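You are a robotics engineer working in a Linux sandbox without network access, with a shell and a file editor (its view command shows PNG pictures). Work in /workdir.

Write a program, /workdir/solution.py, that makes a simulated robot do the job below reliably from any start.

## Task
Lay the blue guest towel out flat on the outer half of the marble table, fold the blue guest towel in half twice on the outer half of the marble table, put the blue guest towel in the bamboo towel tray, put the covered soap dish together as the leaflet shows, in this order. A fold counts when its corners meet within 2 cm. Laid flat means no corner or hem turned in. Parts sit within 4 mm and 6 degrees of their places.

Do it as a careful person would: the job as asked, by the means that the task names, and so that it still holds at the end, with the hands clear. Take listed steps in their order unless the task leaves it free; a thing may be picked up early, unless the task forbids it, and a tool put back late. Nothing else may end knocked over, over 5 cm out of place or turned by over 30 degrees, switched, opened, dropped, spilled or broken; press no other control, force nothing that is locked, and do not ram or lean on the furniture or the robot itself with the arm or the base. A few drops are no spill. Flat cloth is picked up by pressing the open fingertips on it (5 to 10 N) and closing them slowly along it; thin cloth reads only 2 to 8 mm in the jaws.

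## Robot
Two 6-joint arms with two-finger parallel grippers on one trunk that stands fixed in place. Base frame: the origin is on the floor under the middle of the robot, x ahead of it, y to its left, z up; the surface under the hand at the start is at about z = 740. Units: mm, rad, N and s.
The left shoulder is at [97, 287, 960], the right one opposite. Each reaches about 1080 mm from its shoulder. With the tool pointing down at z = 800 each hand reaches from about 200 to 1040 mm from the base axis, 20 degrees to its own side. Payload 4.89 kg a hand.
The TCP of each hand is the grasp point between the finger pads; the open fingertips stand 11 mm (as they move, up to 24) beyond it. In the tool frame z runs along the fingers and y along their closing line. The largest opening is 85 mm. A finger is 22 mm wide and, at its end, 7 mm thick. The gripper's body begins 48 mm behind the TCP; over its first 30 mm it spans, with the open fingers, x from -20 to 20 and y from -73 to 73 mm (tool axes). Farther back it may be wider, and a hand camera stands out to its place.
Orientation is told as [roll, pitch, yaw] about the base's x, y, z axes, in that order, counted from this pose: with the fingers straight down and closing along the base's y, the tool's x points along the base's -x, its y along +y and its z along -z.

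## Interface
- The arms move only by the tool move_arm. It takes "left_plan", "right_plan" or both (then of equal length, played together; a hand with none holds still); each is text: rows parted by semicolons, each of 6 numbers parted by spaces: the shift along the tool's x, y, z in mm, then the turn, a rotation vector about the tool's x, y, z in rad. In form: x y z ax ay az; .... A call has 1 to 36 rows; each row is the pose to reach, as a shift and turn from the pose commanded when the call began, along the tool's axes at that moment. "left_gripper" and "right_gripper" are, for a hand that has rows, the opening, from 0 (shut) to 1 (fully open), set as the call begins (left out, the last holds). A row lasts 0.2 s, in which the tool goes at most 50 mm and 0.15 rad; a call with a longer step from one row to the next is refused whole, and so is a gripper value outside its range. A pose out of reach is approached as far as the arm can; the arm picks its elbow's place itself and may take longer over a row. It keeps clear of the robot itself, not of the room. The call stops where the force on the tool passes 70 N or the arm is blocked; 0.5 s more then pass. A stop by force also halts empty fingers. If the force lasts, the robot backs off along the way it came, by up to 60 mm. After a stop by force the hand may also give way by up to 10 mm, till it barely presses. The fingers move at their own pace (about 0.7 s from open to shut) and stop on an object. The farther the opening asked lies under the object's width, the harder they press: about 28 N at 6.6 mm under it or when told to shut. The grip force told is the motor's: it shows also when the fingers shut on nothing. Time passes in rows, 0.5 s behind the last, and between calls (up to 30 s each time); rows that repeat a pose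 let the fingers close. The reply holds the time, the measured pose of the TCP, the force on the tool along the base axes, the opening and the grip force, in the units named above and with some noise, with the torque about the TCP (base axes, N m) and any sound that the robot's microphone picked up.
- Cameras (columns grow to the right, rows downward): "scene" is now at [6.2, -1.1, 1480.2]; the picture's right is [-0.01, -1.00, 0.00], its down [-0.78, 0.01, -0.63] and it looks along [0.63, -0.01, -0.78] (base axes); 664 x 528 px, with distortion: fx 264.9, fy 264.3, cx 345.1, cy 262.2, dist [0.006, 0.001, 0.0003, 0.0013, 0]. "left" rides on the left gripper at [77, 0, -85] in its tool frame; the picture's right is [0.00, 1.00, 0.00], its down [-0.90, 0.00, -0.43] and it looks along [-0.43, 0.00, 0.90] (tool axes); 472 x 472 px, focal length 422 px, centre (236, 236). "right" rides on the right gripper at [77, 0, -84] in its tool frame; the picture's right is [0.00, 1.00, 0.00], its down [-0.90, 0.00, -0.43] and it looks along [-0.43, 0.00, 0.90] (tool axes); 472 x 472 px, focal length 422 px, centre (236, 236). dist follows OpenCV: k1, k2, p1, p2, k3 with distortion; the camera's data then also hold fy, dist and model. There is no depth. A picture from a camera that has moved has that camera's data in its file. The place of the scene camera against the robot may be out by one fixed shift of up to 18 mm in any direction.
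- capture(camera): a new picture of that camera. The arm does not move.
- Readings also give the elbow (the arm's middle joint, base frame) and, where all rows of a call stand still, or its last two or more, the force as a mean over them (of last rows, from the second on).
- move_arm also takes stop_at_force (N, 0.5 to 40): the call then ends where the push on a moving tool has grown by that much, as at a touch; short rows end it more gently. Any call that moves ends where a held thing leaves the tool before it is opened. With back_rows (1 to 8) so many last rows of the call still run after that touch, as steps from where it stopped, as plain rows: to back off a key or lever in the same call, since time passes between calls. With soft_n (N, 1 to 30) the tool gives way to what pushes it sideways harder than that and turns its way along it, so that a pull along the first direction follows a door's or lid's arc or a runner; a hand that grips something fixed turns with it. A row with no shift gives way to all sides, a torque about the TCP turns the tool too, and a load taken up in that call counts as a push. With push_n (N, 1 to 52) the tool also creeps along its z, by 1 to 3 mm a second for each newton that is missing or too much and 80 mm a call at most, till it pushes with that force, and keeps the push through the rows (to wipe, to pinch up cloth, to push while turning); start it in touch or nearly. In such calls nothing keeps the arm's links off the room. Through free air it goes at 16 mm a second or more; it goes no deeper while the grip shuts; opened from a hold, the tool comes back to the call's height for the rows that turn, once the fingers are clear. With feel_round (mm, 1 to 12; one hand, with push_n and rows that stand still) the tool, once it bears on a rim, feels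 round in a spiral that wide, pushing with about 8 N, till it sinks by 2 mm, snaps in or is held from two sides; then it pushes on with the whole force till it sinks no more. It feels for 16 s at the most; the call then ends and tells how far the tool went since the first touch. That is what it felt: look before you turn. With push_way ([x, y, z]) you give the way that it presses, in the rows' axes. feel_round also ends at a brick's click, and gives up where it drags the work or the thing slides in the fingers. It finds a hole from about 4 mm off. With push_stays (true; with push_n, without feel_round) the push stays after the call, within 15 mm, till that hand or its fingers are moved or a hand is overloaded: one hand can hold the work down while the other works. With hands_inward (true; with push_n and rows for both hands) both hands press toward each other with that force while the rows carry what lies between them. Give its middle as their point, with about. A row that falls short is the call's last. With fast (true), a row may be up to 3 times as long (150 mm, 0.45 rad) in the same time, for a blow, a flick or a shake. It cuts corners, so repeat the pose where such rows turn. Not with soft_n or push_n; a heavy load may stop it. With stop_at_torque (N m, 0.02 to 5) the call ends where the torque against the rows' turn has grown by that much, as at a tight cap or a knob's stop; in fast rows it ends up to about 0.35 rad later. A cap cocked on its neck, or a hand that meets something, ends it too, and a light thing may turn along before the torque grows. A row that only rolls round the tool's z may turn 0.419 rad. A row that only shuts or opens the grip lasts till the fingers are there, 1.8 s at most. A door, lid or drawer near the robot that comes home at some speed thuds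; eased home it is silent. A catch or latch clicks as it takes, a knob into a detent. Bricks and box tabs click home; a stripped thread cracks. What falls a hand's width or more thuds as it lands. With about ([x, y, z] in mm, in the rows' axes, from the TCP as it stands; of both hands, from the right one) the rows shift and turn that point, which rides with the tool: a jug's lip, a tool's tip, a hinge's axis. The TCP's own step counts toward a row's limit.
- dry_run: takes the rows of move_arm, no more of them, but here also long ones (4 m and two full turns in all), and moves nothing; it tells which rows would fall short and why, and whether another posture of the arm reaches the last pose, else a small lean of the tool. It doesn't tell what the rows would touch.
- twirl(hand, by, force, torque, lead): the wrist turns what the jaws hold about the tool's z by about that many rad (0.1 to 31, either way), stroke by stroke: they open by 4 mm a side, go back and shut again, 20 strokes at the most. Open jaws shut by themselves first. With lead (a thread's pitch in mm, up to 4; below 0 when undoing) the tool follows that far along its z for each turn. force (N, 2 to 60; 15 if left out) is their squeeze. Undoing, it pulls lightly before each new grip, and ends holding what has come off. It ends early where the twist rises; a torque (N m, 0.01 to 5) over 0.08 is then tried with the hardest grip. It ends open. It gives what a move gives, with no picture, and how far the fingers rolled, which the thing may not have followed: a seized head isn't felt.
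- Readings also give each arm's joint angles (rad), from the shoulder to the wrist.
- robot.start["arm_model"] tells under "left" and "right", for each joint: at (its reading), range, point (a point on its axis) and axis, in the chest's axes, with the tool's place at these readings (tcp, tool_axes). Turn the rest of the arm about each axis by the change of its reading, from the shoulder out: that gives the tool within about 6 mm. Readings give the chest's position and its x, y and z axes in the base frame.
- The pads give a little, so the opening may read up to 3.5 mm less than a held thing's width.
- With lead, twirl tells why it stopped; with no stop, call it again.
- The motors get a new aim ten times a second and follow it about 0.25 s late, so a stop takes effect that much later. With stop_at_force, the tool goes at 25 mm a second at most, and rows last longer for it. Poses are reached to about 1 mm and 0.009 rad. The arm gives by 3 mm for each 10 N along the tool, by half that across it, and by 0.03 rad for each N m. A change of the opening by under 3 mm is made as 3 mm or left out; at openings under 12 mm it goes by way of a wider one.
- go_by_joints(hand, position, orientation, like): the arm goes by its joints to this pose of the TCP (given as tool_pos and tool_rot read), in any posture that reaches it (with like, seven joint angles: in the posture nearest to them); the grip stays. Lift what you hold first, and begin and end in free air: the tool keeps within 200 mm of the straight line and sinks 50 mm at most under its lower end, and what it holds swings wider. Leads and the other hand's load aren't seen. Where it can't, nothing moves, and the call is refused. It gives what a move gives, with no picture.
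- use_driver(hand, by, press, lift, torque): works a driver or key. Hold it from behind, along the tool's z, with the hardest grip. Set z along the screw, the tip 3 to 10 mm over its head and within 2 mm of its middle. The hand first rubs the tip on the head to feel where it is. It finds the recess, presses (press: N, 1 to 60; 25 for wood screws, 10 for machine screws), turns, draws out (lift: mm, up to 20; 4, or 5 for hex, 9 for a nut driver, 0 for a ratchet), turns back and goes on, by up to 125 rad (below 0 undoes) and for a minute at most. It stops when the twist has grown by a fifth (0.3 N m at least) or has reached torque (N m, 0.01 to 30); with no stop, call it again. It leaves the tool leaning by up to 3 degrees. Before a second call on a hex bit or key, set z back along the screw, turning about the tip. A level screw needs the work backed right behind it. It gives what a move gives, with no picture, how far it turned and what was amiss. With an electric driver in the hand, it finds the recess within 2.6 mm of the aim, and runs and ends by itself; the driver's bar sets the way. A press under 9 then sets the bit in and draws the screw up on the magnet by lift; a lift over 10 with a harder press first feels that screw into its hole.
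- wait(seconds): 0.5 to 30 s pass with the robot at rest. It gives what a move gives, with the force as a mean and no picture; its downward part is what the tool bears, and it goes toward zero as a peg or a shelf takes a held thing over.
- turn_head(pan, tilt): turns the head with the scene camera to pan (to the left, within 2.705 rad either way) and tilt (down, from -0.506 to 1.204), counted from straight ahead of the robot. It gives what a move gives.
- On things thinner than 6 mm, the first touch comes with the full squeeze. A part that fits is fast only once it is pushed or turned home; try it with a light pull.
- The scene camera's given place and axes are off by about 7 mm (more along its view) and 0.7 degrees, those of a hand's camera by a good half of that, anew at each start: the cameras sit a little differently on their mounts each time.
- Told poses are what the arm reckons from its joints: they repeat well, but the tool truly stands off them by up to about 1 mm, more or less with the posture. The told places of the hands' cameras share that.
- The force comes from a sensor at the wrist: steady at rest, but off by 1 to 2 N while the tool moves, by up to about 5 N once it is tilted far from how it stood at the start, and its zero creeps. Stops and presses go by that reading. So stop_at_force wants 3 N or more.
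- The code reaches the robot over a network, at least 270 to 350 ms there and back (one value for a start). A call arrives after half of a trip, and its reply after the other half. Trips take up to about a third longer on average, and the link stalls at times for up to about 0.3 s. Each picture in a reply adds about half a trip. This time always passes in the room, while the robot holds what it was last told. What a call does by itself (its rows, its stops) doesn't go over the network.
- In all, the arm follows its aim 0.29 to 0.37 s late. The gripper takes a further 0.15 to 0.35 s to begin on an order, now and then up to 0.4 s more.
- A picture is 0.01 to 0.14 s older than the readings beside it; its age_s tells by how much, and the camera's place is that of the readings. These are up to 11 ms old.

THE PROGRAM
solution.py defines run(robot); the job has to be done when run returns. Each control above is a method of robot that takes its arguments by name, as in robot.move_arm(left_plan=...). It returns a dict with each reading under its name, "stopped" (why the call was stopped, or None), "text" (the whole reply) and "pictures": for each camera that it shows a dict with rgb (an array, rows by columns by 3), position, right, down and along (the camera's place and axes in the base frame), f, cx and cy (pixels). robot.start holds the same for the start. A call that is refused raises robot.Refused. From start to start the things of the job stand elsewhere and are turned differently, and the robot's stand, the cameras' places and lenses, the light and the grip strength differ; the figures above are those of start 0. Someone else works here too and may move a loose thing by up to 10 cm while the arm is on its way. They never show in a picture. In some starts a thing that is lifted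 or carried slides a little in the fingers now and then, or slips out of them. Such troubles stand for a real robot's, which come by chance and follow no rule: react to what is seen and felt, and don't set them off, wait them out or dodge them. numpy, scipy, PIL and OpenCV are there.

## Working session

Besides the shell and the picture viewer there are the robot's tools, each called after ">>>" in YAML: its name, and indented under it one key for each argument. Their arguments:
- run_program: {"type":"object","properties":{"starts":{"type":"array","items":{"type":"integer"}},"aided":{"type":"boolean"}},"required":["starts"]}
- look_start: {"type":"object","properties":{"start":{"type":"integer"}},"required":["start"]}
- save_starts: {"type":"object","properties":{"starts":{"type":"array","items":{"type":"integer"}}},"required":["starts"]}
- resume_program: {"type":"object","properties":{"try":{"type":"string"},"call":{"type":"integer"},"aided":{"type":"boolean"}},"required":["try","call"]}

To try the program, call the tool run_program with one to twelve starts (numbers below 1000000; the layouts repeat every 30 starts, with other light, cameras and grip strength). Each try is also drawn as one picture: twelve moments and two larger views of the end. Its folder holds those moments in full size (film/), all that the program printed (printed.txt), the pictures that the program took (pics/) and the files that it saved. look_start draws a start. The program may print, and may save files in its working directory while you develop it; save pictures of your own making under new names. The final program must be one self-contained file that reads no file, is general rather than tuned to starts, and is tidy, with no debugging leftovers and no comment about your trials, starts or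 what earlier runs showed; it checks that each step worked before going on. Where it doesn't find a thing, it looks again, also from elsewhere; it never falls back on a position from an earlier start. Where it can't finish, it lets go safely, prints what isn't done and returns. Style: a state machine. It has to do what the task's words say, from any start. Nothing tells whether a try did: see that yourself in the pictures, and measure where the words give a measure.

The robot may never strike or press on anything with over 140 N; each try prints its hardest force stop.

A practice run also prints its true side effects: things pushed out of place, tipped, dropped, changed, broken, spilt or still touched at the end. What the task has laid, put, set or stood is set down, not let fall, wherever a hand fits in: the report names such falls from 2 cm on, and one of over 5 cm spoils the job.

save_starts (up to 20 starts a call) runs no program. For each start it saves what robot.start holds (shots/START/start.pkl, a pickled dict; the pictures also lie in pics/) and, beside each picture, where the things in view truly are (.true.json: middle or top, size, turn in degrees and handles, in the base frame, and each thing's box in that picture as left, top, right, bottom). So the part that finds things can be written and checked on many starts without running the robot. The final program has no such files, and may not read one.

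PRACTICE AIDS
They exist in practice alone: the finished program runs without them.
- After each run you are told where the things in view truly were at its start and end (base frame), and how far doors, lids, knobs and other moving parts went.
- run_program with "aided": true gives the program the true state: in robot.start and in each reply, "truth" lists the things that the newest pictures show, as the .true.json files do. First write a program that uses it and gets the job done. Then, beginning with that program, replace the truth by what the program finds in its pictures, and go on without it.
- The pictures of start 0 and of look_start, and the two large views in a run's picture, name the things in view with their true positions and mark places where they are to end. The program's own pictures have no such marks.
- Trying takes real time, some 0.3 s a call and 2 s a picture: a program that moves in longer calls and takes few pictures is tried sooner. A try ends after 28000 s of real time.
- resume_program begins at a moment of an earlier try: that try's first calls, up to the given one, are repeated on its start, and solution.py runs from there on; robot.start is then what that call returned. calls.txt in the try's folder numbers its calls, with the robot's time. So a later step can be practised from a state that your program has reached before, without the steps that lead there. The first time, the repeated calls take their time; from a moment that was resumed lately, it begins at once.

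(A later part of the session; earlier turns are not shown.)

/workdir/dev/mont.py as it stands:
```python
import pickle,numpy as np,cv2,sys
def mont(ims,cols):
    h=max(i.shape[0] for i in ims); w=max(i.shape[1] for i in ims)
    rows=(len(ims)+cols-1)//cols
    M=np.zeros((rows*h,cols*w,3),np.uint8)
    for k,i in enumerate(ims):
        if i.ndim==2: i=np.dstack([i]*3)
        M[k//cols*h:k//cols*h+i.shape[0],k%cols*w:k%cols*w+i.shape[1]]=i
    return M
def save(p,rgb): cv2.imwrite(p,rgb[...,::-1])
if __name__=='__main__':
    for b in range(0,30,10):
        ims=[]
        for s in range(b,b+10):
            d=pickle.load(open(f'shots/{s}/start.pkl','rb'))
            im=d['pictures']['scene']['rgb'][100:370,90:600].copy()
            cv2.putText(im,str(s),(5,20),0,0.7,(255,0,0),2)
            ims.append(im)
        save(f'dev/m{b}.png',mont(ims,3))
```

View /workdir/dev/a.png

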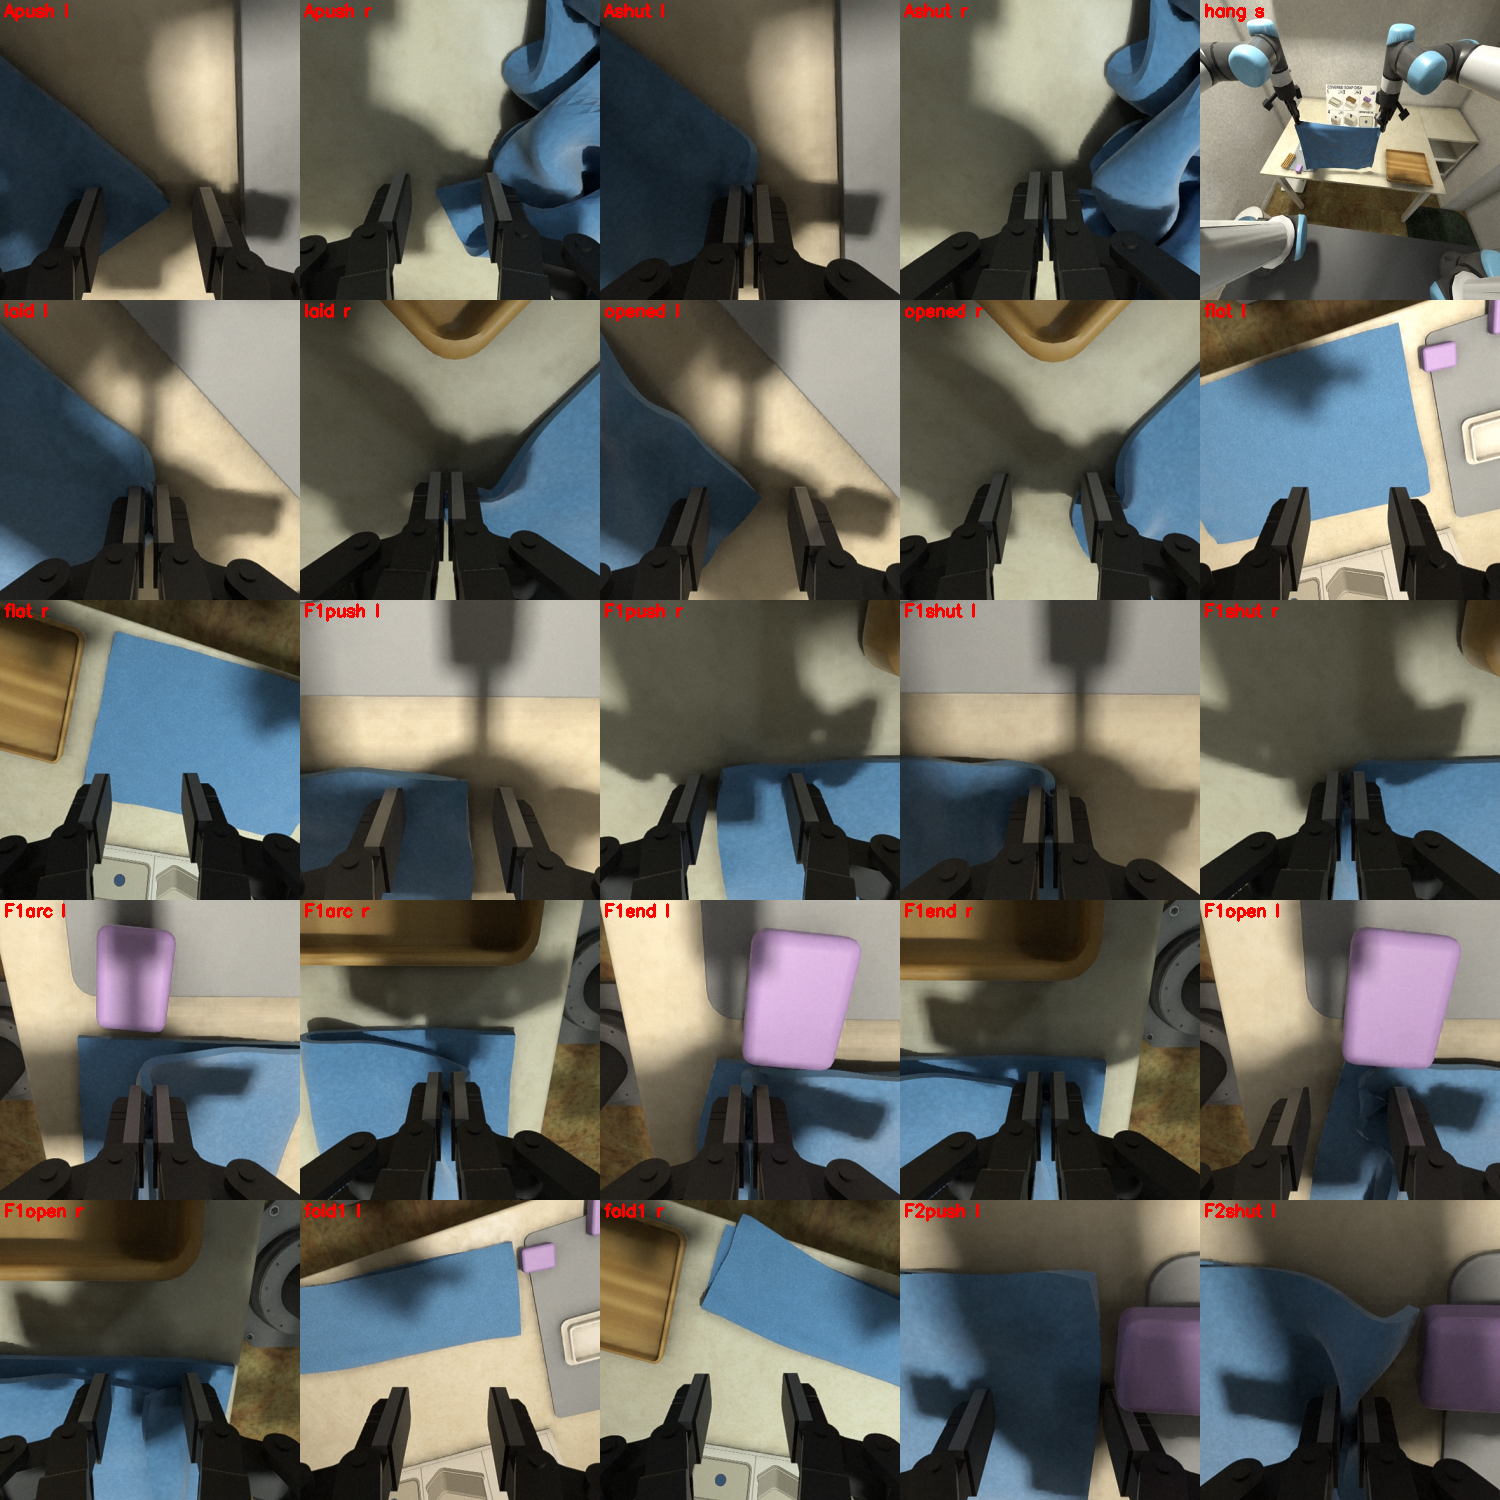

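View /workdir/dev/b.png

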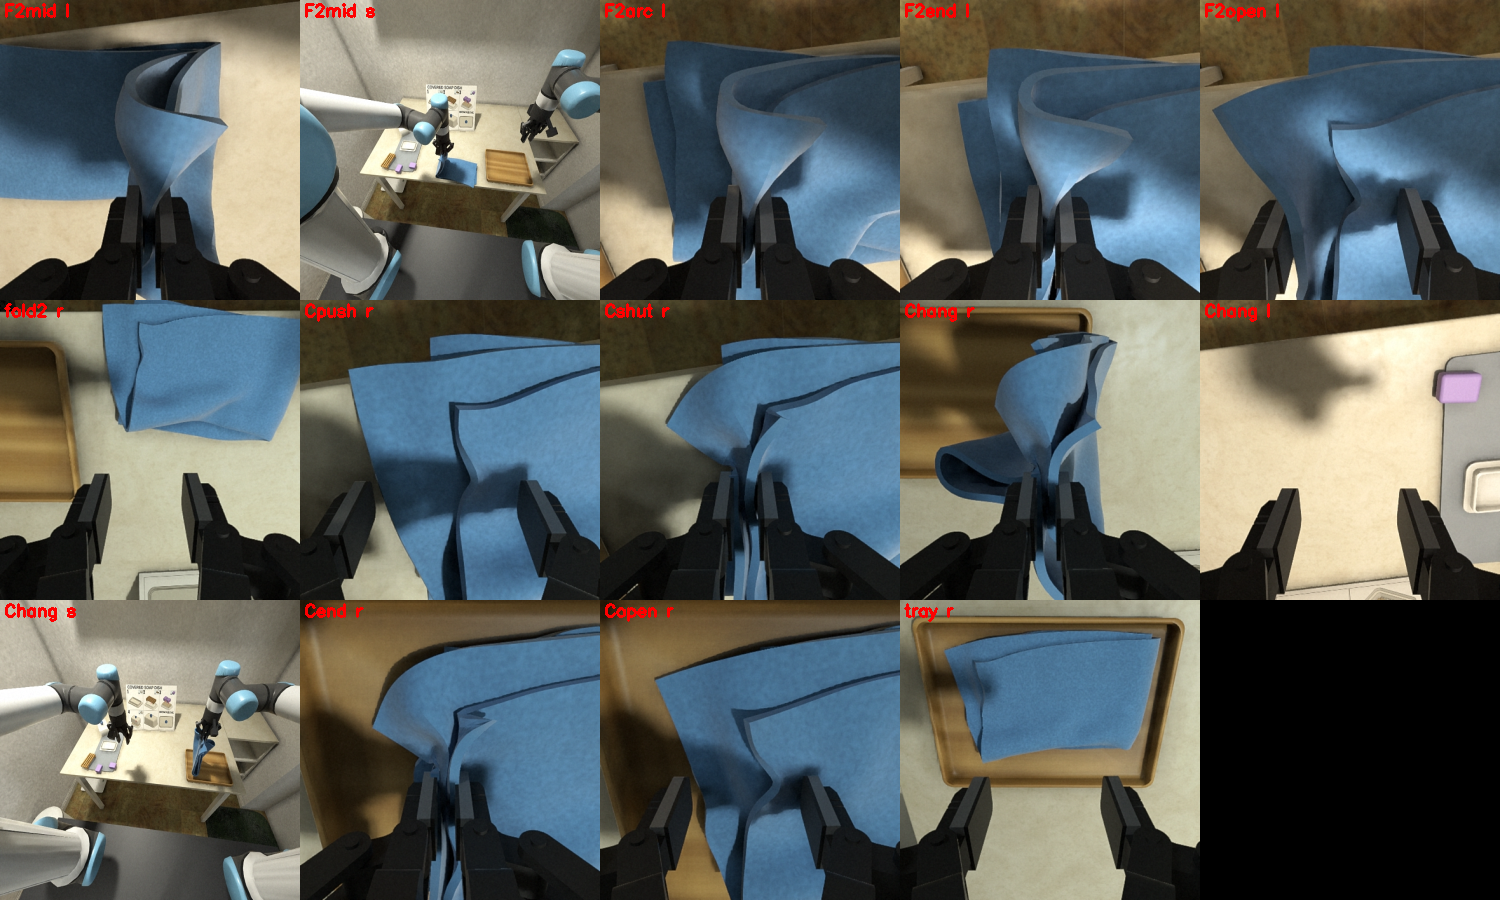

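```bash
cd /workdir && ls -la . dev runs && cat dev/base1.py && cat dev/cam.py
```

```text
.:
total 40
drwxr-xr-x  7 agent agent 4096 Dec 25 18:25 .
drwxr-xr-x 22 root  root  4096 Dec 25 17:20 ..
drwxr-xr-x  2 agent agent 4096 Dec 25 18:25 dev
drwxr-xr-x  2 agent agent 4096 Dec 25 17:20 pics
drwxr-xr-x 38 agent agent 4096 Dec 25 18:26 runs
drwxr-xr-x 32 agent agent 4096 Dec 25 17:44 shots
-rw-r--r--  1 agent agent 9433 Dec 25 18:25 solution.py
drwxr-xr-x  3 agent agent 4096 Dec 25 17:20 start0

dev:
total 11464
drwxr-xr-x 2 agent agent    4096 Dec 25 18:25 .
drwxr-xr-x 7 agent agent    4096 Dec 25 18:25 ..
-rw-r--r-- 1 agent agent 3179303 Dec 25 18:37 a.png
-rw-r--r-- 1 agent agent 1840483 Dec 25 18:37 b.png
-rw-r--r-- 1 agent agent    3932 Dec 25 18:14 base0.py
-rw-r--r-- 1 agent agent    4282 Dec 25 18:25 base1.py
-rw-r--r-- 1 agent agent    1492 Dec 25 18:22 cam.py
-rw-r--r-- 1 agent agent    9433 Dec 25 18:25 exp3.py
-rw-r--r-- 1 agent agent 2244317 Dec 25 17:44 m0.png
-rw-r--r-- 1 agent agent 2230519 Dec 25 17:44 m10.png
-rw-r--r-- 1 agent agent 2183992 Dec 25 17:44 m20.png
-rw-r--r-- 1 agent agent    2105 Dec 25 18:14 mock.py
-rw-r--r-- 1 agent agent     760 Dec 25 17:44 mont.py
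-rw-r--r-- 1 agent agent     455 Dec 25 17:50 show.py

runs:
total 152
drwxr-xr-x 38 agent agent 4096 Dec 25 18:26 .
drwxr-xr-x  7 agent agent 4096 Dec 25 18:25 ..
drwxr-xr-x  4 agent agent 4096 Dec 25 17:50 003_start0
drwxr-xr-x  4 agent agent 4096 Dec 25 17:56 004_start0
drwxr-xr-x  4 agent agent 4096 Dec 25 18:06 005_start0
drwxr-xr-x  4 agent agent 4096 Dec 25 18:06 005_start12
drwxr-xr-x  4 agent agent 4096 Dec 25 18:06 005_start14
drwxr-xr-x  4 agent agent 4096 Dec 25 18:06 005_start25
drwxr-xr-x  4 agent agent 4096 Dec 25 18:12 006_start0
drwxr-xr-x  4 agent agent 4096 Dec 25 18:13 006_start1
drwxr-xr-x  4 agent agent 4096 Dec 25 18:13 006_start10
drwxr-xr-x  4 agent agent 4096 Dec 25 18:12 006_start11
drwxr-xr-x  4 agent agent 4096 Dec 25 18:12 006_start2
drwxr-xr-x  4 agent agent 4096 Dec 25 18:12 006_start3
drwxr-xr-x  4 agent agent 4096 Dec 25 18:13 006_start4
drwxr-xr-x  4 agent agent 4096 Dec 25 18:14 006_start5
drwxr-xr-x  4 agent agent 4096 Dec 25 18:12 006_start6
drwxr-xr-x  4 agent agent 4096 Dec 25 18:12 006_start7
drwxr-xr-x  4 agent agent 4096 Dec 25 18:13 006_start8
drwxr-xr-x  4 agent agent 4096 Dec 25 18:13 006_start9
drwxr-xr-x  4 agent agent 4096 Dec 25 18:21 007_start1
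drwxr-xr-x  4 agent agent 4096 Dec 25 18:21 007_start10
drwxr-xr-x  4 agent agent 4096 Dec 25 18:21 007_start11
drwxr-xr-x  4 agent agent 4096 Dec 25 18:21 007_start13
drwxr-xr-x  4 agent agent 4096 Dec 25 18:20 007_start19
drwxr-xr-x  4 agent agent 4096 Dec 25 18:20 007_start21
drwxr-xr-x  4 agent agent 4096 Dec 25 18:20 007_start24
drwxr-xr-x  4 agent agent 4096 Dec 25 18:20 007_start25
drwxr-xr-x  4 agent agent 4096 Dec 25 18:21 007_start26
drwxr-xr-x  4 agent agent 4096 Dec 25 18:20 007_start3
drwxr-xr-x  4 agent agent 4096 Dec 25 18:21 007_start4
drwxr-xr-x  4 agent agent 4096 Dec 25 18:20 007_start8
drwxr-xr-x  4 agent agent 4096 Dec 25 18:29 008_start0
drwxr-xr-x  4 agent agent 4096 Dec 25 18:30 008_start10
drwxr-xr-x  4 agent agent 4096 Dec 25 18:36 008_start12
drwxr-xr-x  4 agent agent 4096 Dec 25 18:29 008_start14
drwxr-xr-x  4 agent agent 4096 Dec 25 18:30 008_start21
drwxr-xr-x  4 agent agent 4096 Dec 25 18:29 008_start4
import numpy as np, cv2, time, pickle, builtins
from scipy.spatial.transform import Rotation as Rot
_f=open('log.txt','w')
def print(*a,**k): builtins.print(*a,file=_f,flush=True)
np.set_printoptions(precision=1,suppress=True,linewidth=200)
R0=np.diag([-1.,1.,-1.]); UP=np.array([0,0,1.]); HANDS=('left','right')
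def orient(yaw=0.,pitch=0.,roll=0.):
    return Rot.from_euler('xyz',[roll,pitch,yaw]).as_matrix()@R0
def wrap(a,p=2*np.pi): return (a+p/2)%p-p/2
def unit(v): v=np.asarray(v,float); return v/np.linalg.norm(v)
def at(xy,z): return np.array([xy[0],xy[1],z],float)
LOG=[]
class Rig:
    def __init__(s,robot):
        s.r=robot; s.last=dict(robot.start); s.cmd={}
        for h in HANDS: s.sync(h)
    def pose(s,h):
        r=s.last[h+'_tool_rot']
        return np.array(s.last[h+'_tool_pos'],float),orient(r[2],r[1],r[0])
    def sync(s,h): s.cmd[h]=s.pose(h)
    def rows(s,h,path):
        p0,Q=s.cmd[h]
        return '; '.join(' '.join('%.4f'%v for v in np.r_[Q.T@(p-p0),Rot.from_matrix(Q.T@R).as_rotvec()]) for p,R in path)
    def play(s,paths,grip=None,tag='',**kw):
        a=dict(kw)
        for h,p in paths.items(): a[h+'_plan']=s.rows(h,p)
        for h,g in (grip or {}).items(): a[h+'_gripper']=g/85
        o=s.r.move_arm(**a); s.last.update(o)
        note=o['text'][:o['text'].find('t: ')].strip() if not o['text'].startswith('t: ') else ''
        for h,p in paths.items():
            if o['stopped'] or 'push_n' in kw or note: s.sync(h)
            else: s.cmd[h]=p[-1]
        print('%5.1f'%o['t'],tag,' | '.join('%s %s F%s w%.1f g%.0f'%(h[0],np.array(o[h+'_tool_pos']),np.array(o[h+'_ft_force']),o[h+'_width'],o[h+'_gripper_force']) for h in paths),note[:230])
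        return o
    def go(s,*legs,grip=None,step=45.,turn=.14,hold=0,tag='',**kw):
        hands=[h for h in HANDS if any(h in l for l in legs)]
        cur={h:s.cmd[h] for h in hands}; paths={h:[] for h in hands}
        for leg in legs:
            G={h:(np.array(leg[h][0],float),cur[h][1] if leg[h][1] is None else leg[h][1]) if h in leg else cur[h] for h in hands}
            V={h:Rot.from_matrix(cur[h][1].T@G[h][1]).as_rotvec() for h in hands}
            n=max(1,*[int(np.ceil(max(np.linalg.norm(G[h][0]-cur[h][0])/leg.get('step',step),np.linalg.norm(V[h])/turn))) for h in hands])
            for h in hands:
                p0,Q=cur[h]
                paths[h]+=[(p0+(G[h][0]-p0)*k/n,Q@Rot.from_rotvec(V[h]*k/n).as_matrix()) for k in range(1,n+1)]
            cur=G
        for h in hands: paths[h]+=[cur[h]]*hold
        for k in range(0,len(paths[hands[0]]),36):
            out=s.play({h:p[k:k+36] for h,p in paths.items()},grip,tag,**kw)
            if out['stopped']: break
        return out
    def look(s,c,tag=''):
        s.last.update(s.r.capture(camera=c)); p=s.last['pictures'][c]
        LOG.append(dict(tag=tag,cam=c,pic=p,truth=s.last.get('truth'),pose=None if c=='scene' else s.pose(c),width=None if c=='scene' else s.last[c+'_width']))
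        return p
def find(tr,name): return [t for t in tr if t['name']==name]
def tw(g,tag=''):
    t=find(g.last['truth'],'blue guest towel')
    if t: print('   towel',tag,np.array(t[0]['own_corners']).astype(int).tolist(),'open',t[0]['lies_open'],'top',t[0]['top_z'])
    return (np.array(t[0]['own_corners']),t[0]['lies_open']) if t else (None,0)
def project(c,P):
    d=np.asarray(P,float)-c['position']
    z=d@c['along']; x=d@c['right']/z; y=d@c['down']/z
    if c.get('dist') is not None:
        k1,k2,p1,p2,k3=c['dist']; r=x*x+y*y; s=1+k1*r+k2*r*r+k3*r**3
        x,y=x*s+2*p1*x*y+p2*(r+2*x*x),y*s+p1*(r+2*y*y)+2*p2*x*y
    return np.stack([c['cx']+c['f']*x,c['cy']+c.get('fy',c['f'])*y],-1)
def blue_at(c,P):
    uv=project(c,P).astype(np.float32)-.5
    o=cv2.remap(c['rgb'],uv[...,0],uv[...,1],cv2.INTER_LINEAR).astype(float)
    return o[...,2]>1.25*o[...,0]
def inward(c,p,r=35):
    X,Y=np.meshgrid(np.arange(-r,r+1.),np.arange(-r,r+1.))
    m=blue_at(c,np.stack([X+p[0],Y+p[1],X*0+p[2]],-1))&(X*X+Y*Y<r*r)
    return unit([X[m].mean(),Y[m].mean()])
def grip_R(v,near,tilt=0):
    """closing along v (inward), yaw nearest to `near`; tilt lowers the outer finger"""
    yaw=near+wrap(np.arctan2(v[1],v[0])-np.pi/2-near,np.pi)
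    return Rot.from_rotvec(tilt*np.cross(at(v,0),UP)).as_matrix()@orient(yaw)
import json,cv2,numpy as np,pickle
def load(path):
    path=path.replace('.png','')
    c=json.load(open(path+'.json'))
    c={k:(np.array(v,float) if isinstance(v,list) else v) for k,v in c.items()}
    c['rgb']=cv2.imread(path+'.png')[...,::-1].copy()
    return c
def project(c,P):
    d=np.asarray(P,float)-c['position']
    z=d@c['along']; x=d@c['right']/z; y=d@c['down']/z
    if c.get('dist') is not None:
        k1,k2,p1,p2,k3=c['dist']; r=x*x+y*y; s=1+k1*r+k2*r*r+k3*r**3
        x,y=x*s+2*p1*x*y+p2*(r+2*x*x),y*s+p1*(r+2*y*y)+2*p2*x*y
    return np.stack([c['cx']+c['f']*x,c['cy']+c.get('fy',c['f'])*y],-1)
def ortho(c,x0,x1,y0,y1,z,res=1.):
    X,Y=np.meshgrid(np.arange(x1,x0,-res),np.arange(y1,y0,-res),indexing='ij')
    uv=project(c,np.stack([X,Y,np.full_like(X,z)],-1)).astype(np.float32)
    return cv2.remap(c['rgb'],uv[...,0]-.5,uv[...,1]-.5,cv2.INTER_LINEAR)
import glob,sys
sys.path.insert(0,'/workdir/dev')
from mont import mont,save
def logs(run):
    out={}
    for f in sorted(glob.glob(f'/workdir/runs/{run}_start*/log.pkl'),key=lambda f:int(f.split('start')[1].split('/')[0].split('_')[0])):
        out[int(f.split('start')[1].split('/')[0].split('_')[0])]=pickle.load(open(f,'rb'))
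    return out
def get(L,tag,cam,k=0): return [e for e in L if e['tag']==tag and e['cam']==cam][k]
def thing(e,name): return [t for t in e['truth'] if t['name']==name]
def label(im,s): im=np.ascontiguousarray(im).copy(); cv2.putText(im,str(s),(4,16),0,.55,(255,0,0),2); return im
```

```bash
cd /workdir && diff dev/base1.py dev/exp3.py | sed 's/^> //' ; cat dev/mock.py; cat dev/show.py; cat dev/mont.py
```

```text
78a79,158
def looks(g,tag,hs=HANDS):
    for h in hs: g.look(h,tag)
    return tw(g,tag)
def pinch(g,T,z,tag,f=7):
    # T: hand -> (tip xy, inward v, R, w, d)
    P={h:at(p[:2]+v*(d-w/2),z)-R[:,2]*22 for h,(p,v,R,w,d) in T.items()}
    g.go({h:(P[h]+60*UP,T[h][2]) for h in T},{**{h:(P[h],None) for h in T},'step':30},grip={h:T[h][3] for h in T},tag=tag+' down')
    g.play({h:[g.cmd[h]]*3 for h in T},push_n=f,tag='push')
    looks(g,tag+'push',list(T))
    g.play({h:[g.cmd[h]]*2 for h in T},{h:0 for h in T},push_n=f,tag='shut')
    return looks(g,tag+'shut',list(T))
def over(g,tx,ty,tag):
    g.go({h:(g.cmd[h][0]+UP*80,None) for h in HANDS},{'left':([tx-150,ty+150,1080],orient(-.3)),'right':([tx-150,ty-150,1080],orient(.3))},tag='over')
    return looks(g,tag)
def job(robot):
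    g=Rig(robot)
    C,_=tw(g); b=find(g.last['truth'],'soap board')[0]['centre']; tx,ty=b[0]+5,b[1]-355
    var={(613,0):0,(613,50):1,(513,50):2,(613,200):0,(613,100):1,(613,150):2}[(int(tx),int(ty))]; print('variant',var); ty+={(613,0):-5,(613,50):25,(513,50):10,(613,200):-3,(613,100):-5,(613,150):-20}[(int(tx),int(ty))]
    g.go({'left':([tx-130,ty+170,1100],orient()),'right':([tx-130,ty-150,1100],orient())})
    pic={h:g.look(h,'first') for h in HANDS}
    T={}
    for h,k,near,w,d in (('left',3,-.3,40,30),('right',0,.3,36,24)):
        v=inward(pic[h] if type(robot).__name__!='Mock' else robot.start['pictures']['scene'],C[k],25); T[h]=(C[k],v,grip_R(v,near),w,d)
    pinch(g,T,750,'A')
    RL=grip_R(unit([-1,-1]),-.7); RR=grip_R(unit([-1,1]),.7)
    g.go({**{h:(g.cmd[h][0]+UP*80,None) for h in HANDS},'step':30},{'left':([tx-150,ty+165,1100],RL),'right':([tx-150,ty-165,1100],RR)},step=40,tag='lift')
    g.go({'left':([tx-150,ty+265,1100],None)},step=5,stop_at_force=3,tag='stretch')
    g.look('scene','hang'); tw(g,'hang')
    half=np.linalg.norm(g.pose('left')[0]-g.pose('right')[0])/2-1; print('span',2*half)
    def both(x,z,**k): return {'left':([tx+x,ty+half,z],None),'right':([tx+x,ty-half,z],None),**k}
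    g.go(both(-205,1075),both(-195,1035,step=20),both(45,790),both(80,770,step=15),step=30,tag='lay')
    looks(g,'laid')
    g.play({h:[g.cmd[h]] for h in HANDS},{h:36 for h in HANDS},tag='open')
    looks(g,'opened')
    C,op=over(g,tx,ty,'flat')
    if op<.85 and type(robot).__name__!="Mock": return
    # fold 1
    w,d=[(30,22),(40,30),(50,40)][var]
    u=unit((C[3]-C[0])[:2]); v=np.array([-u[1],u[0]])
    T={'left':(C[3][:2]-u*14,v,grip_R(v,-1.57),w,d),'right':(C[0][:2]+u*14,v,grip_R(v,1.57),w,d)}
    C,_=pinch(g,T,750,'F1')
    S={h:g.cmd[h][0] for h in HANDS}; flap=d*.6
    E={'left':at(C[2][:2]-u*14-v*flap,776),'right':at(C[1][:2]+u*14-v*flap,776)}
    def arc(S,E,H,ss): return [{h:(S[h]+(E[h]-S[h])*s+UP*H*np.sin(np.pi*s)**.8,None) for h in S} for s in ss]
    g.go(*arc(S,E,95,np.linspace(.07,.9,12)),tag='arc'); looks(g,'F1arc')
    g.go({h:(E[h],None) for h in HANDS},step=15,tag='end'); looks(g,'F1end')
    g.play({h:[g.cmd[h]] for h in HANDS},{h:36 for h in HANDS},tag='open'); looks(g,'F1open')
    C,op=over(g,tx,ty,'fold1')
    print('fold1 err',C[3]-C[2],C[0]-C[1])
    # fold 2
    w,d,tilt=[(40,30,0),(50,38,.12),(60,45,.1)][var]
    A=(C[2]+C[3])[:2]/2; B=(C[0]+C[1])[:2]/2; u=unit(B-A); n=np.array([-u[1],u[0]])
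    g.go({'right':([tx-130,ty-400,1050],None),'left':(at(A+n*55,900),grip_R(u,0))})
    C,_=pinch(g,{'left':(A+n*55,u,grip_R(u,0,tilt),w,d)},756,'F2')
    B=(C[0]+C[1])[:2]/2
    S={'left':g.cmd['left'][0]}; E={'left':at(B+n*55-u*d*.6,786)}
    L=arc(S,E,130,np.linspace(.06,.92,15))
    for k,l in enumerate(L): l['left']=(l['left'][0],grip_R(u,0,tilt*max(0,1-k/5)))
    g.go(*L[:8],tag='arc'); looks(g,'F2mid',['left']); g.look('scene','F2mid')
    g.go(*L[8:],tag='arc'); looks(g,'F2arc',['left'])
    g.go({'left':(E['left'],None)},step=15,tag='end'); looks(g,'F2end',['left'])
    g.play({'left':[g.cmd['left']]},{'left':45},tag='open'); looks(g,'F2open',['left'])
    g.go({'left':(E['left']+UP*90,None)},{'left':([tx-150,ty+150,1000],None)},{'right':([tx-130,ty-150,1000],orient())})
    C,_=looks(g,'fold2',['right']); print('fold2 err',C-C.mean(0))
    # carry
    w,d,tilt=[(60,45,.2),(70,50,.15),(84,60,.15)][var]
    tray=np.array(find(robot.start['truth'],'tray')[0]['top'])
    B=C.mean(0)[:2]
    pinch(g,{'right':(B+n*55,-u,grip_R(-u,0,tilt),w,d)},764,'C')
    p=g.cmd['right'][0]
    g.go({'right':(p+[0,15,60],None),'step':25},{'right':(p+[0,60,240],orient())},{'right':(at(tray+[-20,100,0],1010),None)},step=35,tag='carry'); looks(g,'Chang',['right']); g.look('left','Chang'); g.look('scene','Chang')
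    g.go({'right':(at(tray+[-20,100,0],945),None)},{'right':(at(tray+[-20,-50,0],810),None)},{'right':(at(tray+[-20,-80,0],785),None),'step':15},step=25,tag='lay'); looks(g,'Cend',['right'])
    g.play({'right':[g.cmd['right']]},{'right':55},tag='open'); looks(g,'Copen',['right'])
    g.go({'right':(g.cmd['right'][0]+UP*90,None)},{'right':(at(tray+[-30,0,0],1000),None)})
    C,_=looks(g,'tray',['right']); print('tray err',C-C.mean(0))
def run(robot):
    t0=time.time()
    try: job(robot)
    finally:
        pickle.dump(LOG,open('log.pkl','wb')); print('wall',time.time()-t0)
"""Kinematics-only stand-in used to smoke-test the program's flow."""
import pickle,json,numpy as np,runpy,sys,os
from scipy.spatial.transform import Rotation as Rot
R0=np.diag([-1.,1.,-1.])
class Refused(Exception): pass
class Mock:
    Refused=Refused
    def __init__(s,n):
        s.start=pickle.load(open(f'/workdir/shots/{n}/start.pkl','rb'))
        s.start['truth']=json.load(open(f'/workdir/shots/{n}/pics/000_scene.true.json'))['things']
        s.o={k:v for k,v in s.start.items() if k not in('pictures','arm_model')}
        s.P={h:(np.array(s.o[h+'_tool_pos']),Rot.from_euler('xyz',s.o[h+'_tool_rot']).as_matrix()@R0) for h in('left','right')}
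    def move_arm(s,**a):
        n=[]
        for h in s.P:
            if h+'_plan' in a:
                rows=np.array([[float(v) for v in r.split()] for r in a[h+'_plan'].split(';')]); n.append(len(rows))
                assert 1<=len(rows)<=36
                k=3 if a.get('fast') else 1
                q=np.vstack([np.zeros(6),rows])
                assert np.linalg.norm(np.diff(q[:,:3],axis=0),axis=1).max()<=50*k,'step'
                r=Rot.from_rotvec(q[:,3:]); assert (r[:-1].inv()*r[1:]).magnitude().max()<=.15*k+1e-6,'turn'
                p,R=s.P[h]; s.P[h]=(p+R@rows[-1,:3],R@r[-1].as_matrix())
                s.o[h+'_tool_pos']=list(s.P[h][0].round(1)); s.o[h+'_tool_rot']=list(Rot.from_matrix(s.P[h][1]@R0).as_euler('xyz'))
                if h+'_gripper' in a:
                    assert 0<=a[h+'_gripper']<=1; s.o[h+'_width']=max(4,85*a[h+'_gripper'])
        assert len(set(n))==1
        s.o['t']+=.2*n[0]+1.0
        return dict(s.o,pictures={})
    def dry_run(s,**a): return dict(text='dry',stopped=None)
    def wait(s,seconds): return dict(s.o,pictures={})
    def capture(s,camera):
        s.o['t']+=.35
        return dict(text='taken',stopped=None,truth=s.start['truth'],pictures={camera:s.start['pictures'][camera]})
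if __name__=='__main__':
    os.makedirs('/tmp/mock',exist_ok=True); os.chdir('/tmp/mock')
    m=Mock(int(sys.argv[1])); runpy.run_path('/workdir/solution.py')['run'](m); print('sim time',m.o['t'])
import sys,cv2,glob,numpy as np
sys.path.insert(0,'/workdir/dev')
from mont import mont
# usage: show.py out cols scale files...
out,cols,sc=sys.argv[1],int(sys.argv[2]),float(sys.argv[3])
ims=[]
for f in sys.argv[4:]:
    im=cv2.imread(f)
    im=cv2.resize(im,None,fx=sc,fy=sc,interpolation=cv2.INTER_AREA if sc<1 else cv2.INTER_CUBIC)
    cv2.putText(im,f.split('/')[-1][:-4],(5,15),0,0.5,(0,0,255),1)
    ims.append(im)
cv2.imwrite(out,mont(ims,cols))
import pickle,numpy as np,cv2,sys
def mont(ims,cols):
    h=max(i.shape[0] for i in ims); w=max(i.shape[1] for i in ims)
    rows=(len(ims)+cols-1)//cols
    M=np.zeros((rows*h,cols*w,3),np.uint8)
    for k,i in enumerate(ims):
        if i.ndim==2: i=np.dstack([i]*3)
        M[k//cols*h:k//cols*h+i.shape[0],k%cols*w:k%cols*w+i.shape[1]]=i
    return M
def save(p,rgb): cv2.imwrite(p,rgb[...,::-1])
if __name__=='__main__':
    for b in range(0,30,10):
        ims=[]
        for s in range(b,b+10):
            d=pickle.load(open(f'shots/{s}/start.pkl','rb'))
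            im=d['pictures']['scene']['rgb'][100:370,90:600].copy()
            cv2.putText(im,str(s),(5,20),0,0.7,(255,0,0),2)
            ims.append(im)
        save(f'dev/m{b}.png',mont(ims,3))
```

```bash
cd /workdir && ls runs/008_start12 runs/008_start12/film && cat runs/008_start12/log.txt | cut -c1-230
```

```text
runs/008_start12:
calls.txt
film
film.png
log.pkl
log.txt
pics
printed.txt
solution.py

runs/008_start12/film:
00_0s.png
01_12s.png
02_23s.png
03_28s.png
04_42s.png
05_53s.png
06_61s.png
07_74s.png
08_80s.png
09_94s.png
10_100s.png
11_111s.png
   towel  [[716, 85, 743], [602, 119, 742], [474, 94, 763], [625, 328, 746]] open 0.33 top 804.0
variant 1
  2.2  l [ 483.1  264.7 1099.6] F[ 0.2  0.  -1.5] w85.3 g0 | r [ 483.2  -55.1 1100. ] F[ 0.  -0.1  0.7] w85.3 g0 
  6.3 A down l [623.1 317.8 771.8] F[ 0.  -0.8  0.4] w40.3 g0 | r [712.9  90.3 772.5] F[ 0.  -0.7  1.9] w36.0 g0 
  7.8 push l [623.2 317.9 765.8] F[-1.2 -0.4  3.5] w40.7 g1 | r [712.9  90.3 769.3] F[ 0.5 -0.4  4.1] w36.0 g0 
   towel Apush [[720, 87, 743], [604, 117, 742], [474, 95, 763], [625, 328, 745]] open 0.33 top 804.0
 11.6 shut l [623.7 317.6 767. ] F[ 1.3 -0.8  5.9] w3.6 g28 | r [713.5  90.  766.6] F[ 1.1 -0.7  5.8] w2.5 g29 
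   towel Ashut [[719, 93, 741], [604, 117, 742], [456, 113, 743], [624, 319, 745]] open 0.35 top 801.0
 16.9 lift l [ 464.7  260.1 1096.5] F[ 0.2  0.2 -0.3] w3.6 g29 | r [ 465.6  -70.1 1097.7] F[-0.2 -0.6 -0.3] w1.4 g29 
 22.7 stretch l [ 464.2  359.2 1096.9] F[-0.1 -1.3 -0.8] w3.6 g29 
   towel hang [[468, -68, 1073], [484, -49, 782], [413, 382, 802], [465, 360, 1075]] open 0.1 top 1085.0
span 427.2030288802724
 28.3 lay l [692.6 309.2 766.7] F[-1.5 -0.2  6.3] w3.6 g29 | r [ 693.1 -117.7  766.4] F[-0.3  0.4  2.1] w2.2 g29 
   towel laid [[697, -115, 741], [417, -116, 746], [413, 329, 743], [694, 310, 745]] open 1.0 top 755.0
 31.9 open l [692.6 309.3 766.3] F[1.1 0.2 1. ] w36.4 g0 | r [ 691.7 -117.9  766. ] F[-0.1 -0.7  0.9] w36.0 g0 
   towel opened [[684, -103, 742], [417, -116, 746], [413, 329, 743], [694, 316, 743]] open 0.98 top 757.0
 36.6 over l [ 464.5  244.3 1076.1] F[-0.7  0.2 -0.6] w36.4 g0 | r [ 465.   -55.2 1078. ] F[-0.3 -0.6  0.1] w36.0 g0 
   towel flat [[704, -114, 745], [417, -116, 747], [413, 329, 743], [704, 322, 743]] open 1.0 top 751.0
 41.8 F1 down l [693.3 308.4 767.7] F[-0.1  0.4 -0.5] w40.3 g0 | r [693.  -99.2 768. ] F[-0.2  0.   0.7] w40.0 g0 
 43.3 push l [693.6 308.5 765. ] F[-0.9  0.5  7.6] w40.7 g1 | r [693.6 -99.1 765.2] F[-1.  -0.4  6.3] w40.3 g1 
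   towel F1push [[704, -113, 749], [417, -116, 747], [413, 329, 743], [702, 322, 743]] open 1.0 top 749.0
 46.3 shut l [693.8 308.1 767.7] F[-1.4  0.1  6.8] w3.2 g29 | r [693.4 -98.9 766.7] F[-1.4  1.2  6.1] w4.0 g28 
   towel F1shut [[693, -104, 759], [430, -111, 746], [436, 335, 743], [696, 310, 742]] open 0.96 top 759.0
 50.6 arc l [477.3 320.1 809.9] F[-0.1 -1.6 -0.1] w3.2 g29 | r [472.  -98.1 809.8] F[-0.2  0.7  0.2] w4.0 g29 
   towel F1arc [[472, -103, 802], [430, -111, 747], [436, 335, 743], [479, 322, 785]] open 0.51 top 802.0
 53.1 end l [454.1 321.  774.4] F[ 1.  -3.5  3.7] w3.2 g29 | r [448.  -97.5 773.6] F[1.2 2.4 2.3] w4.0 g29 
   towel F1end [[448, -102, 766], [418, -108, 743], [440, 339, 743], [456, 323, 749]] open 0.48 top 774.0
 56.3 open l [454.1 320.7 774.6] F[-0.2 -1.   0.6] w36.4 g0 | r [448.1 -97.4 773. ] F[ 0.5 -0.8  1.4] w36.0 g0 
   towel F1open [[448, -99, 760], [403, -106, 743], [453, 338, 743], [472, 322, 751]] open 0.49 top 778.0
 60.6 over l [ 464.   246.7 1077.5] F[ 0.1 -0.4 -0.9] w36.4 g0 | r [ 463.4  -55.8 1077.1] F[-0.5  0.7 -0.1] w36.0 g0 
   towel fold1 [[385, -86, 740], [403, -105, 744], [449, 336, 743], [440, 340, 759]] open 0.51 top 763.0
fold1 err [-9.  4. 16.] [-18.  19.  -4.]
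 63.8  l [499.1 333.1 896.9] F[ 0.8  0.2 -0.2] w36.4 g0 | r [ 483.4 -305.8 1047.6] F[-0.3 -0.3  0.4] w36.0 g0 
 65.5 F2 down l [497.2 321.6 775.6] F[ 0.   0.5 -0.9] w50.4 g0 
 67.0 push l [497.1 320.6 767.2] F[ 0.2  0.3 -0.6] w50.4 g0 
   towel F2push [[385, -86, 740], [403, -105, 744], [449, 336, 743], [440, 340, 759]] open 0.51 top 763.0
 71.2 shut l [497.7 320.2 768.3] F[-0.4 -1.7  8.2] w7.2 g18 
   towel F2shut [[385, -66, 740], [404, -85, 745], [456, 329, 756], [452, 347, 756]] open 0.48 top 771.0
 74.2 arc l [474.6 134.  903.4] F[ 1.2  0.7 -0.8] w5.0 g28 
   towel F2mid [[385, -66, 740], [404, -85, 745], [436, 149, 892], [434, 165, 894]] open 0.32 top 908.0
 77.6 arc l [454.2 -28.7 823.8] F[-0.1 -0.2 -0.9] w5.0 g29 
   towel F2arc [[385, -67, 740], [404, -86, 744], [416, -15, 813], [414, 2, 815]] open 0.27 top 839.0
 79.8 end l [451.  -58.9 782.9] F[0.9 1.5 1.6] w5.0 g29 
   towel F2end [[385, -76, 739], [404, -95, 745], [415, -44, 775], [413, -28, 779]] open 0.26 top 801.0
 82.0 open l [451.  -59.2 782. ] F[ 0.6  0.2 -0.4] w45.4 g0 
   towel F2open [[386, -68, 739], [404, -86, 745], [412, -62, 764], [395, -92, 785]] open 0.26 top 792.0
 86.6  l [463.3 245.  996.8] F[ 0.7 -0.1  0. ] w45.4 g0 | r [483.2 -55.5 996.5] F[-0.5 -0.4 -0.1] w36.0 g0 
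   towel fold2 [[385, -68, 738], [403, -86, 743], [409, -64, 765], [392, -105, 743]] open 0.28 top 792.0
fold2 err [[-12.2  12.8  -9.2]
 [  5.8  -5.2  -4.2]
 [ 11.8  16.8  17.8]
 [ -5.2 -24.2  -4.2]]
 89.3 C down r [453.  -76.4 783. ] F[-0.3 -0.2  0.7] w69.8 g0 
 90.8 push r [453.2 -75.7 776.4] F[-0.3 -0.3  0. ] w69.8 g0 
   towel Cpush [[385, -68, 738], [403, -86, 743], [409, -64, 765], [392, -105, 743]] open 0.28 top 792.0
 94.4 shut r [453.7 -75.5 777.5] F[-1.9 -1.3  8.5] w11.2 g24 
   towel Cshut [[389, -72, 739], [418, -83, 743], [413, -55, 776], [419, -104, 743]] open 0.25 top 798.0
 98.8 carry r [ 516.2 -205.8 1006.9] F[-0.3 -0.3 -0.4] w8.3 g29 
   towel Chang [[448, -210, 971], [477, -210, 973], [476, -185, 1001], [481, -232, 955]] open 0.1 top 1014.0
104.2 lay r [ 515.3 -385.9  785.5] F[0.5 3.3 6.1] w7.9 g27 
   towel Cend [[450, -386, 749], [475, -399, 756], [474, -367, 778], [487, -423, 749]] open 0.25 top 804.0
107.4 open r [ 515.2 -385.8  786.1] F[-0.4 -0.5  0.6] w54.7 g0 
   towel Copen [[450, -379, 749], [474, -391, 754], [474, -386, 777], [464, -428, 749]] open 0.27 top 791.0
110.0  r [ 505.1 -305.3  997.4] F[ 0.6 -0.8 -0.5] w54.7 g0 
   towel tray [[449, -379, 749], [472, -392, 754], [471, -387, 779], [461, -429, 749]] open 0.27 top 790.0
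tray err [[-14.2  17.8  -8.8]
 [  8.8   4.8  -3.8]
 [  7.8   9.8  21.2]
 [ -2.2 -32.2  -8.8]]
wall 568.0223205089569
```

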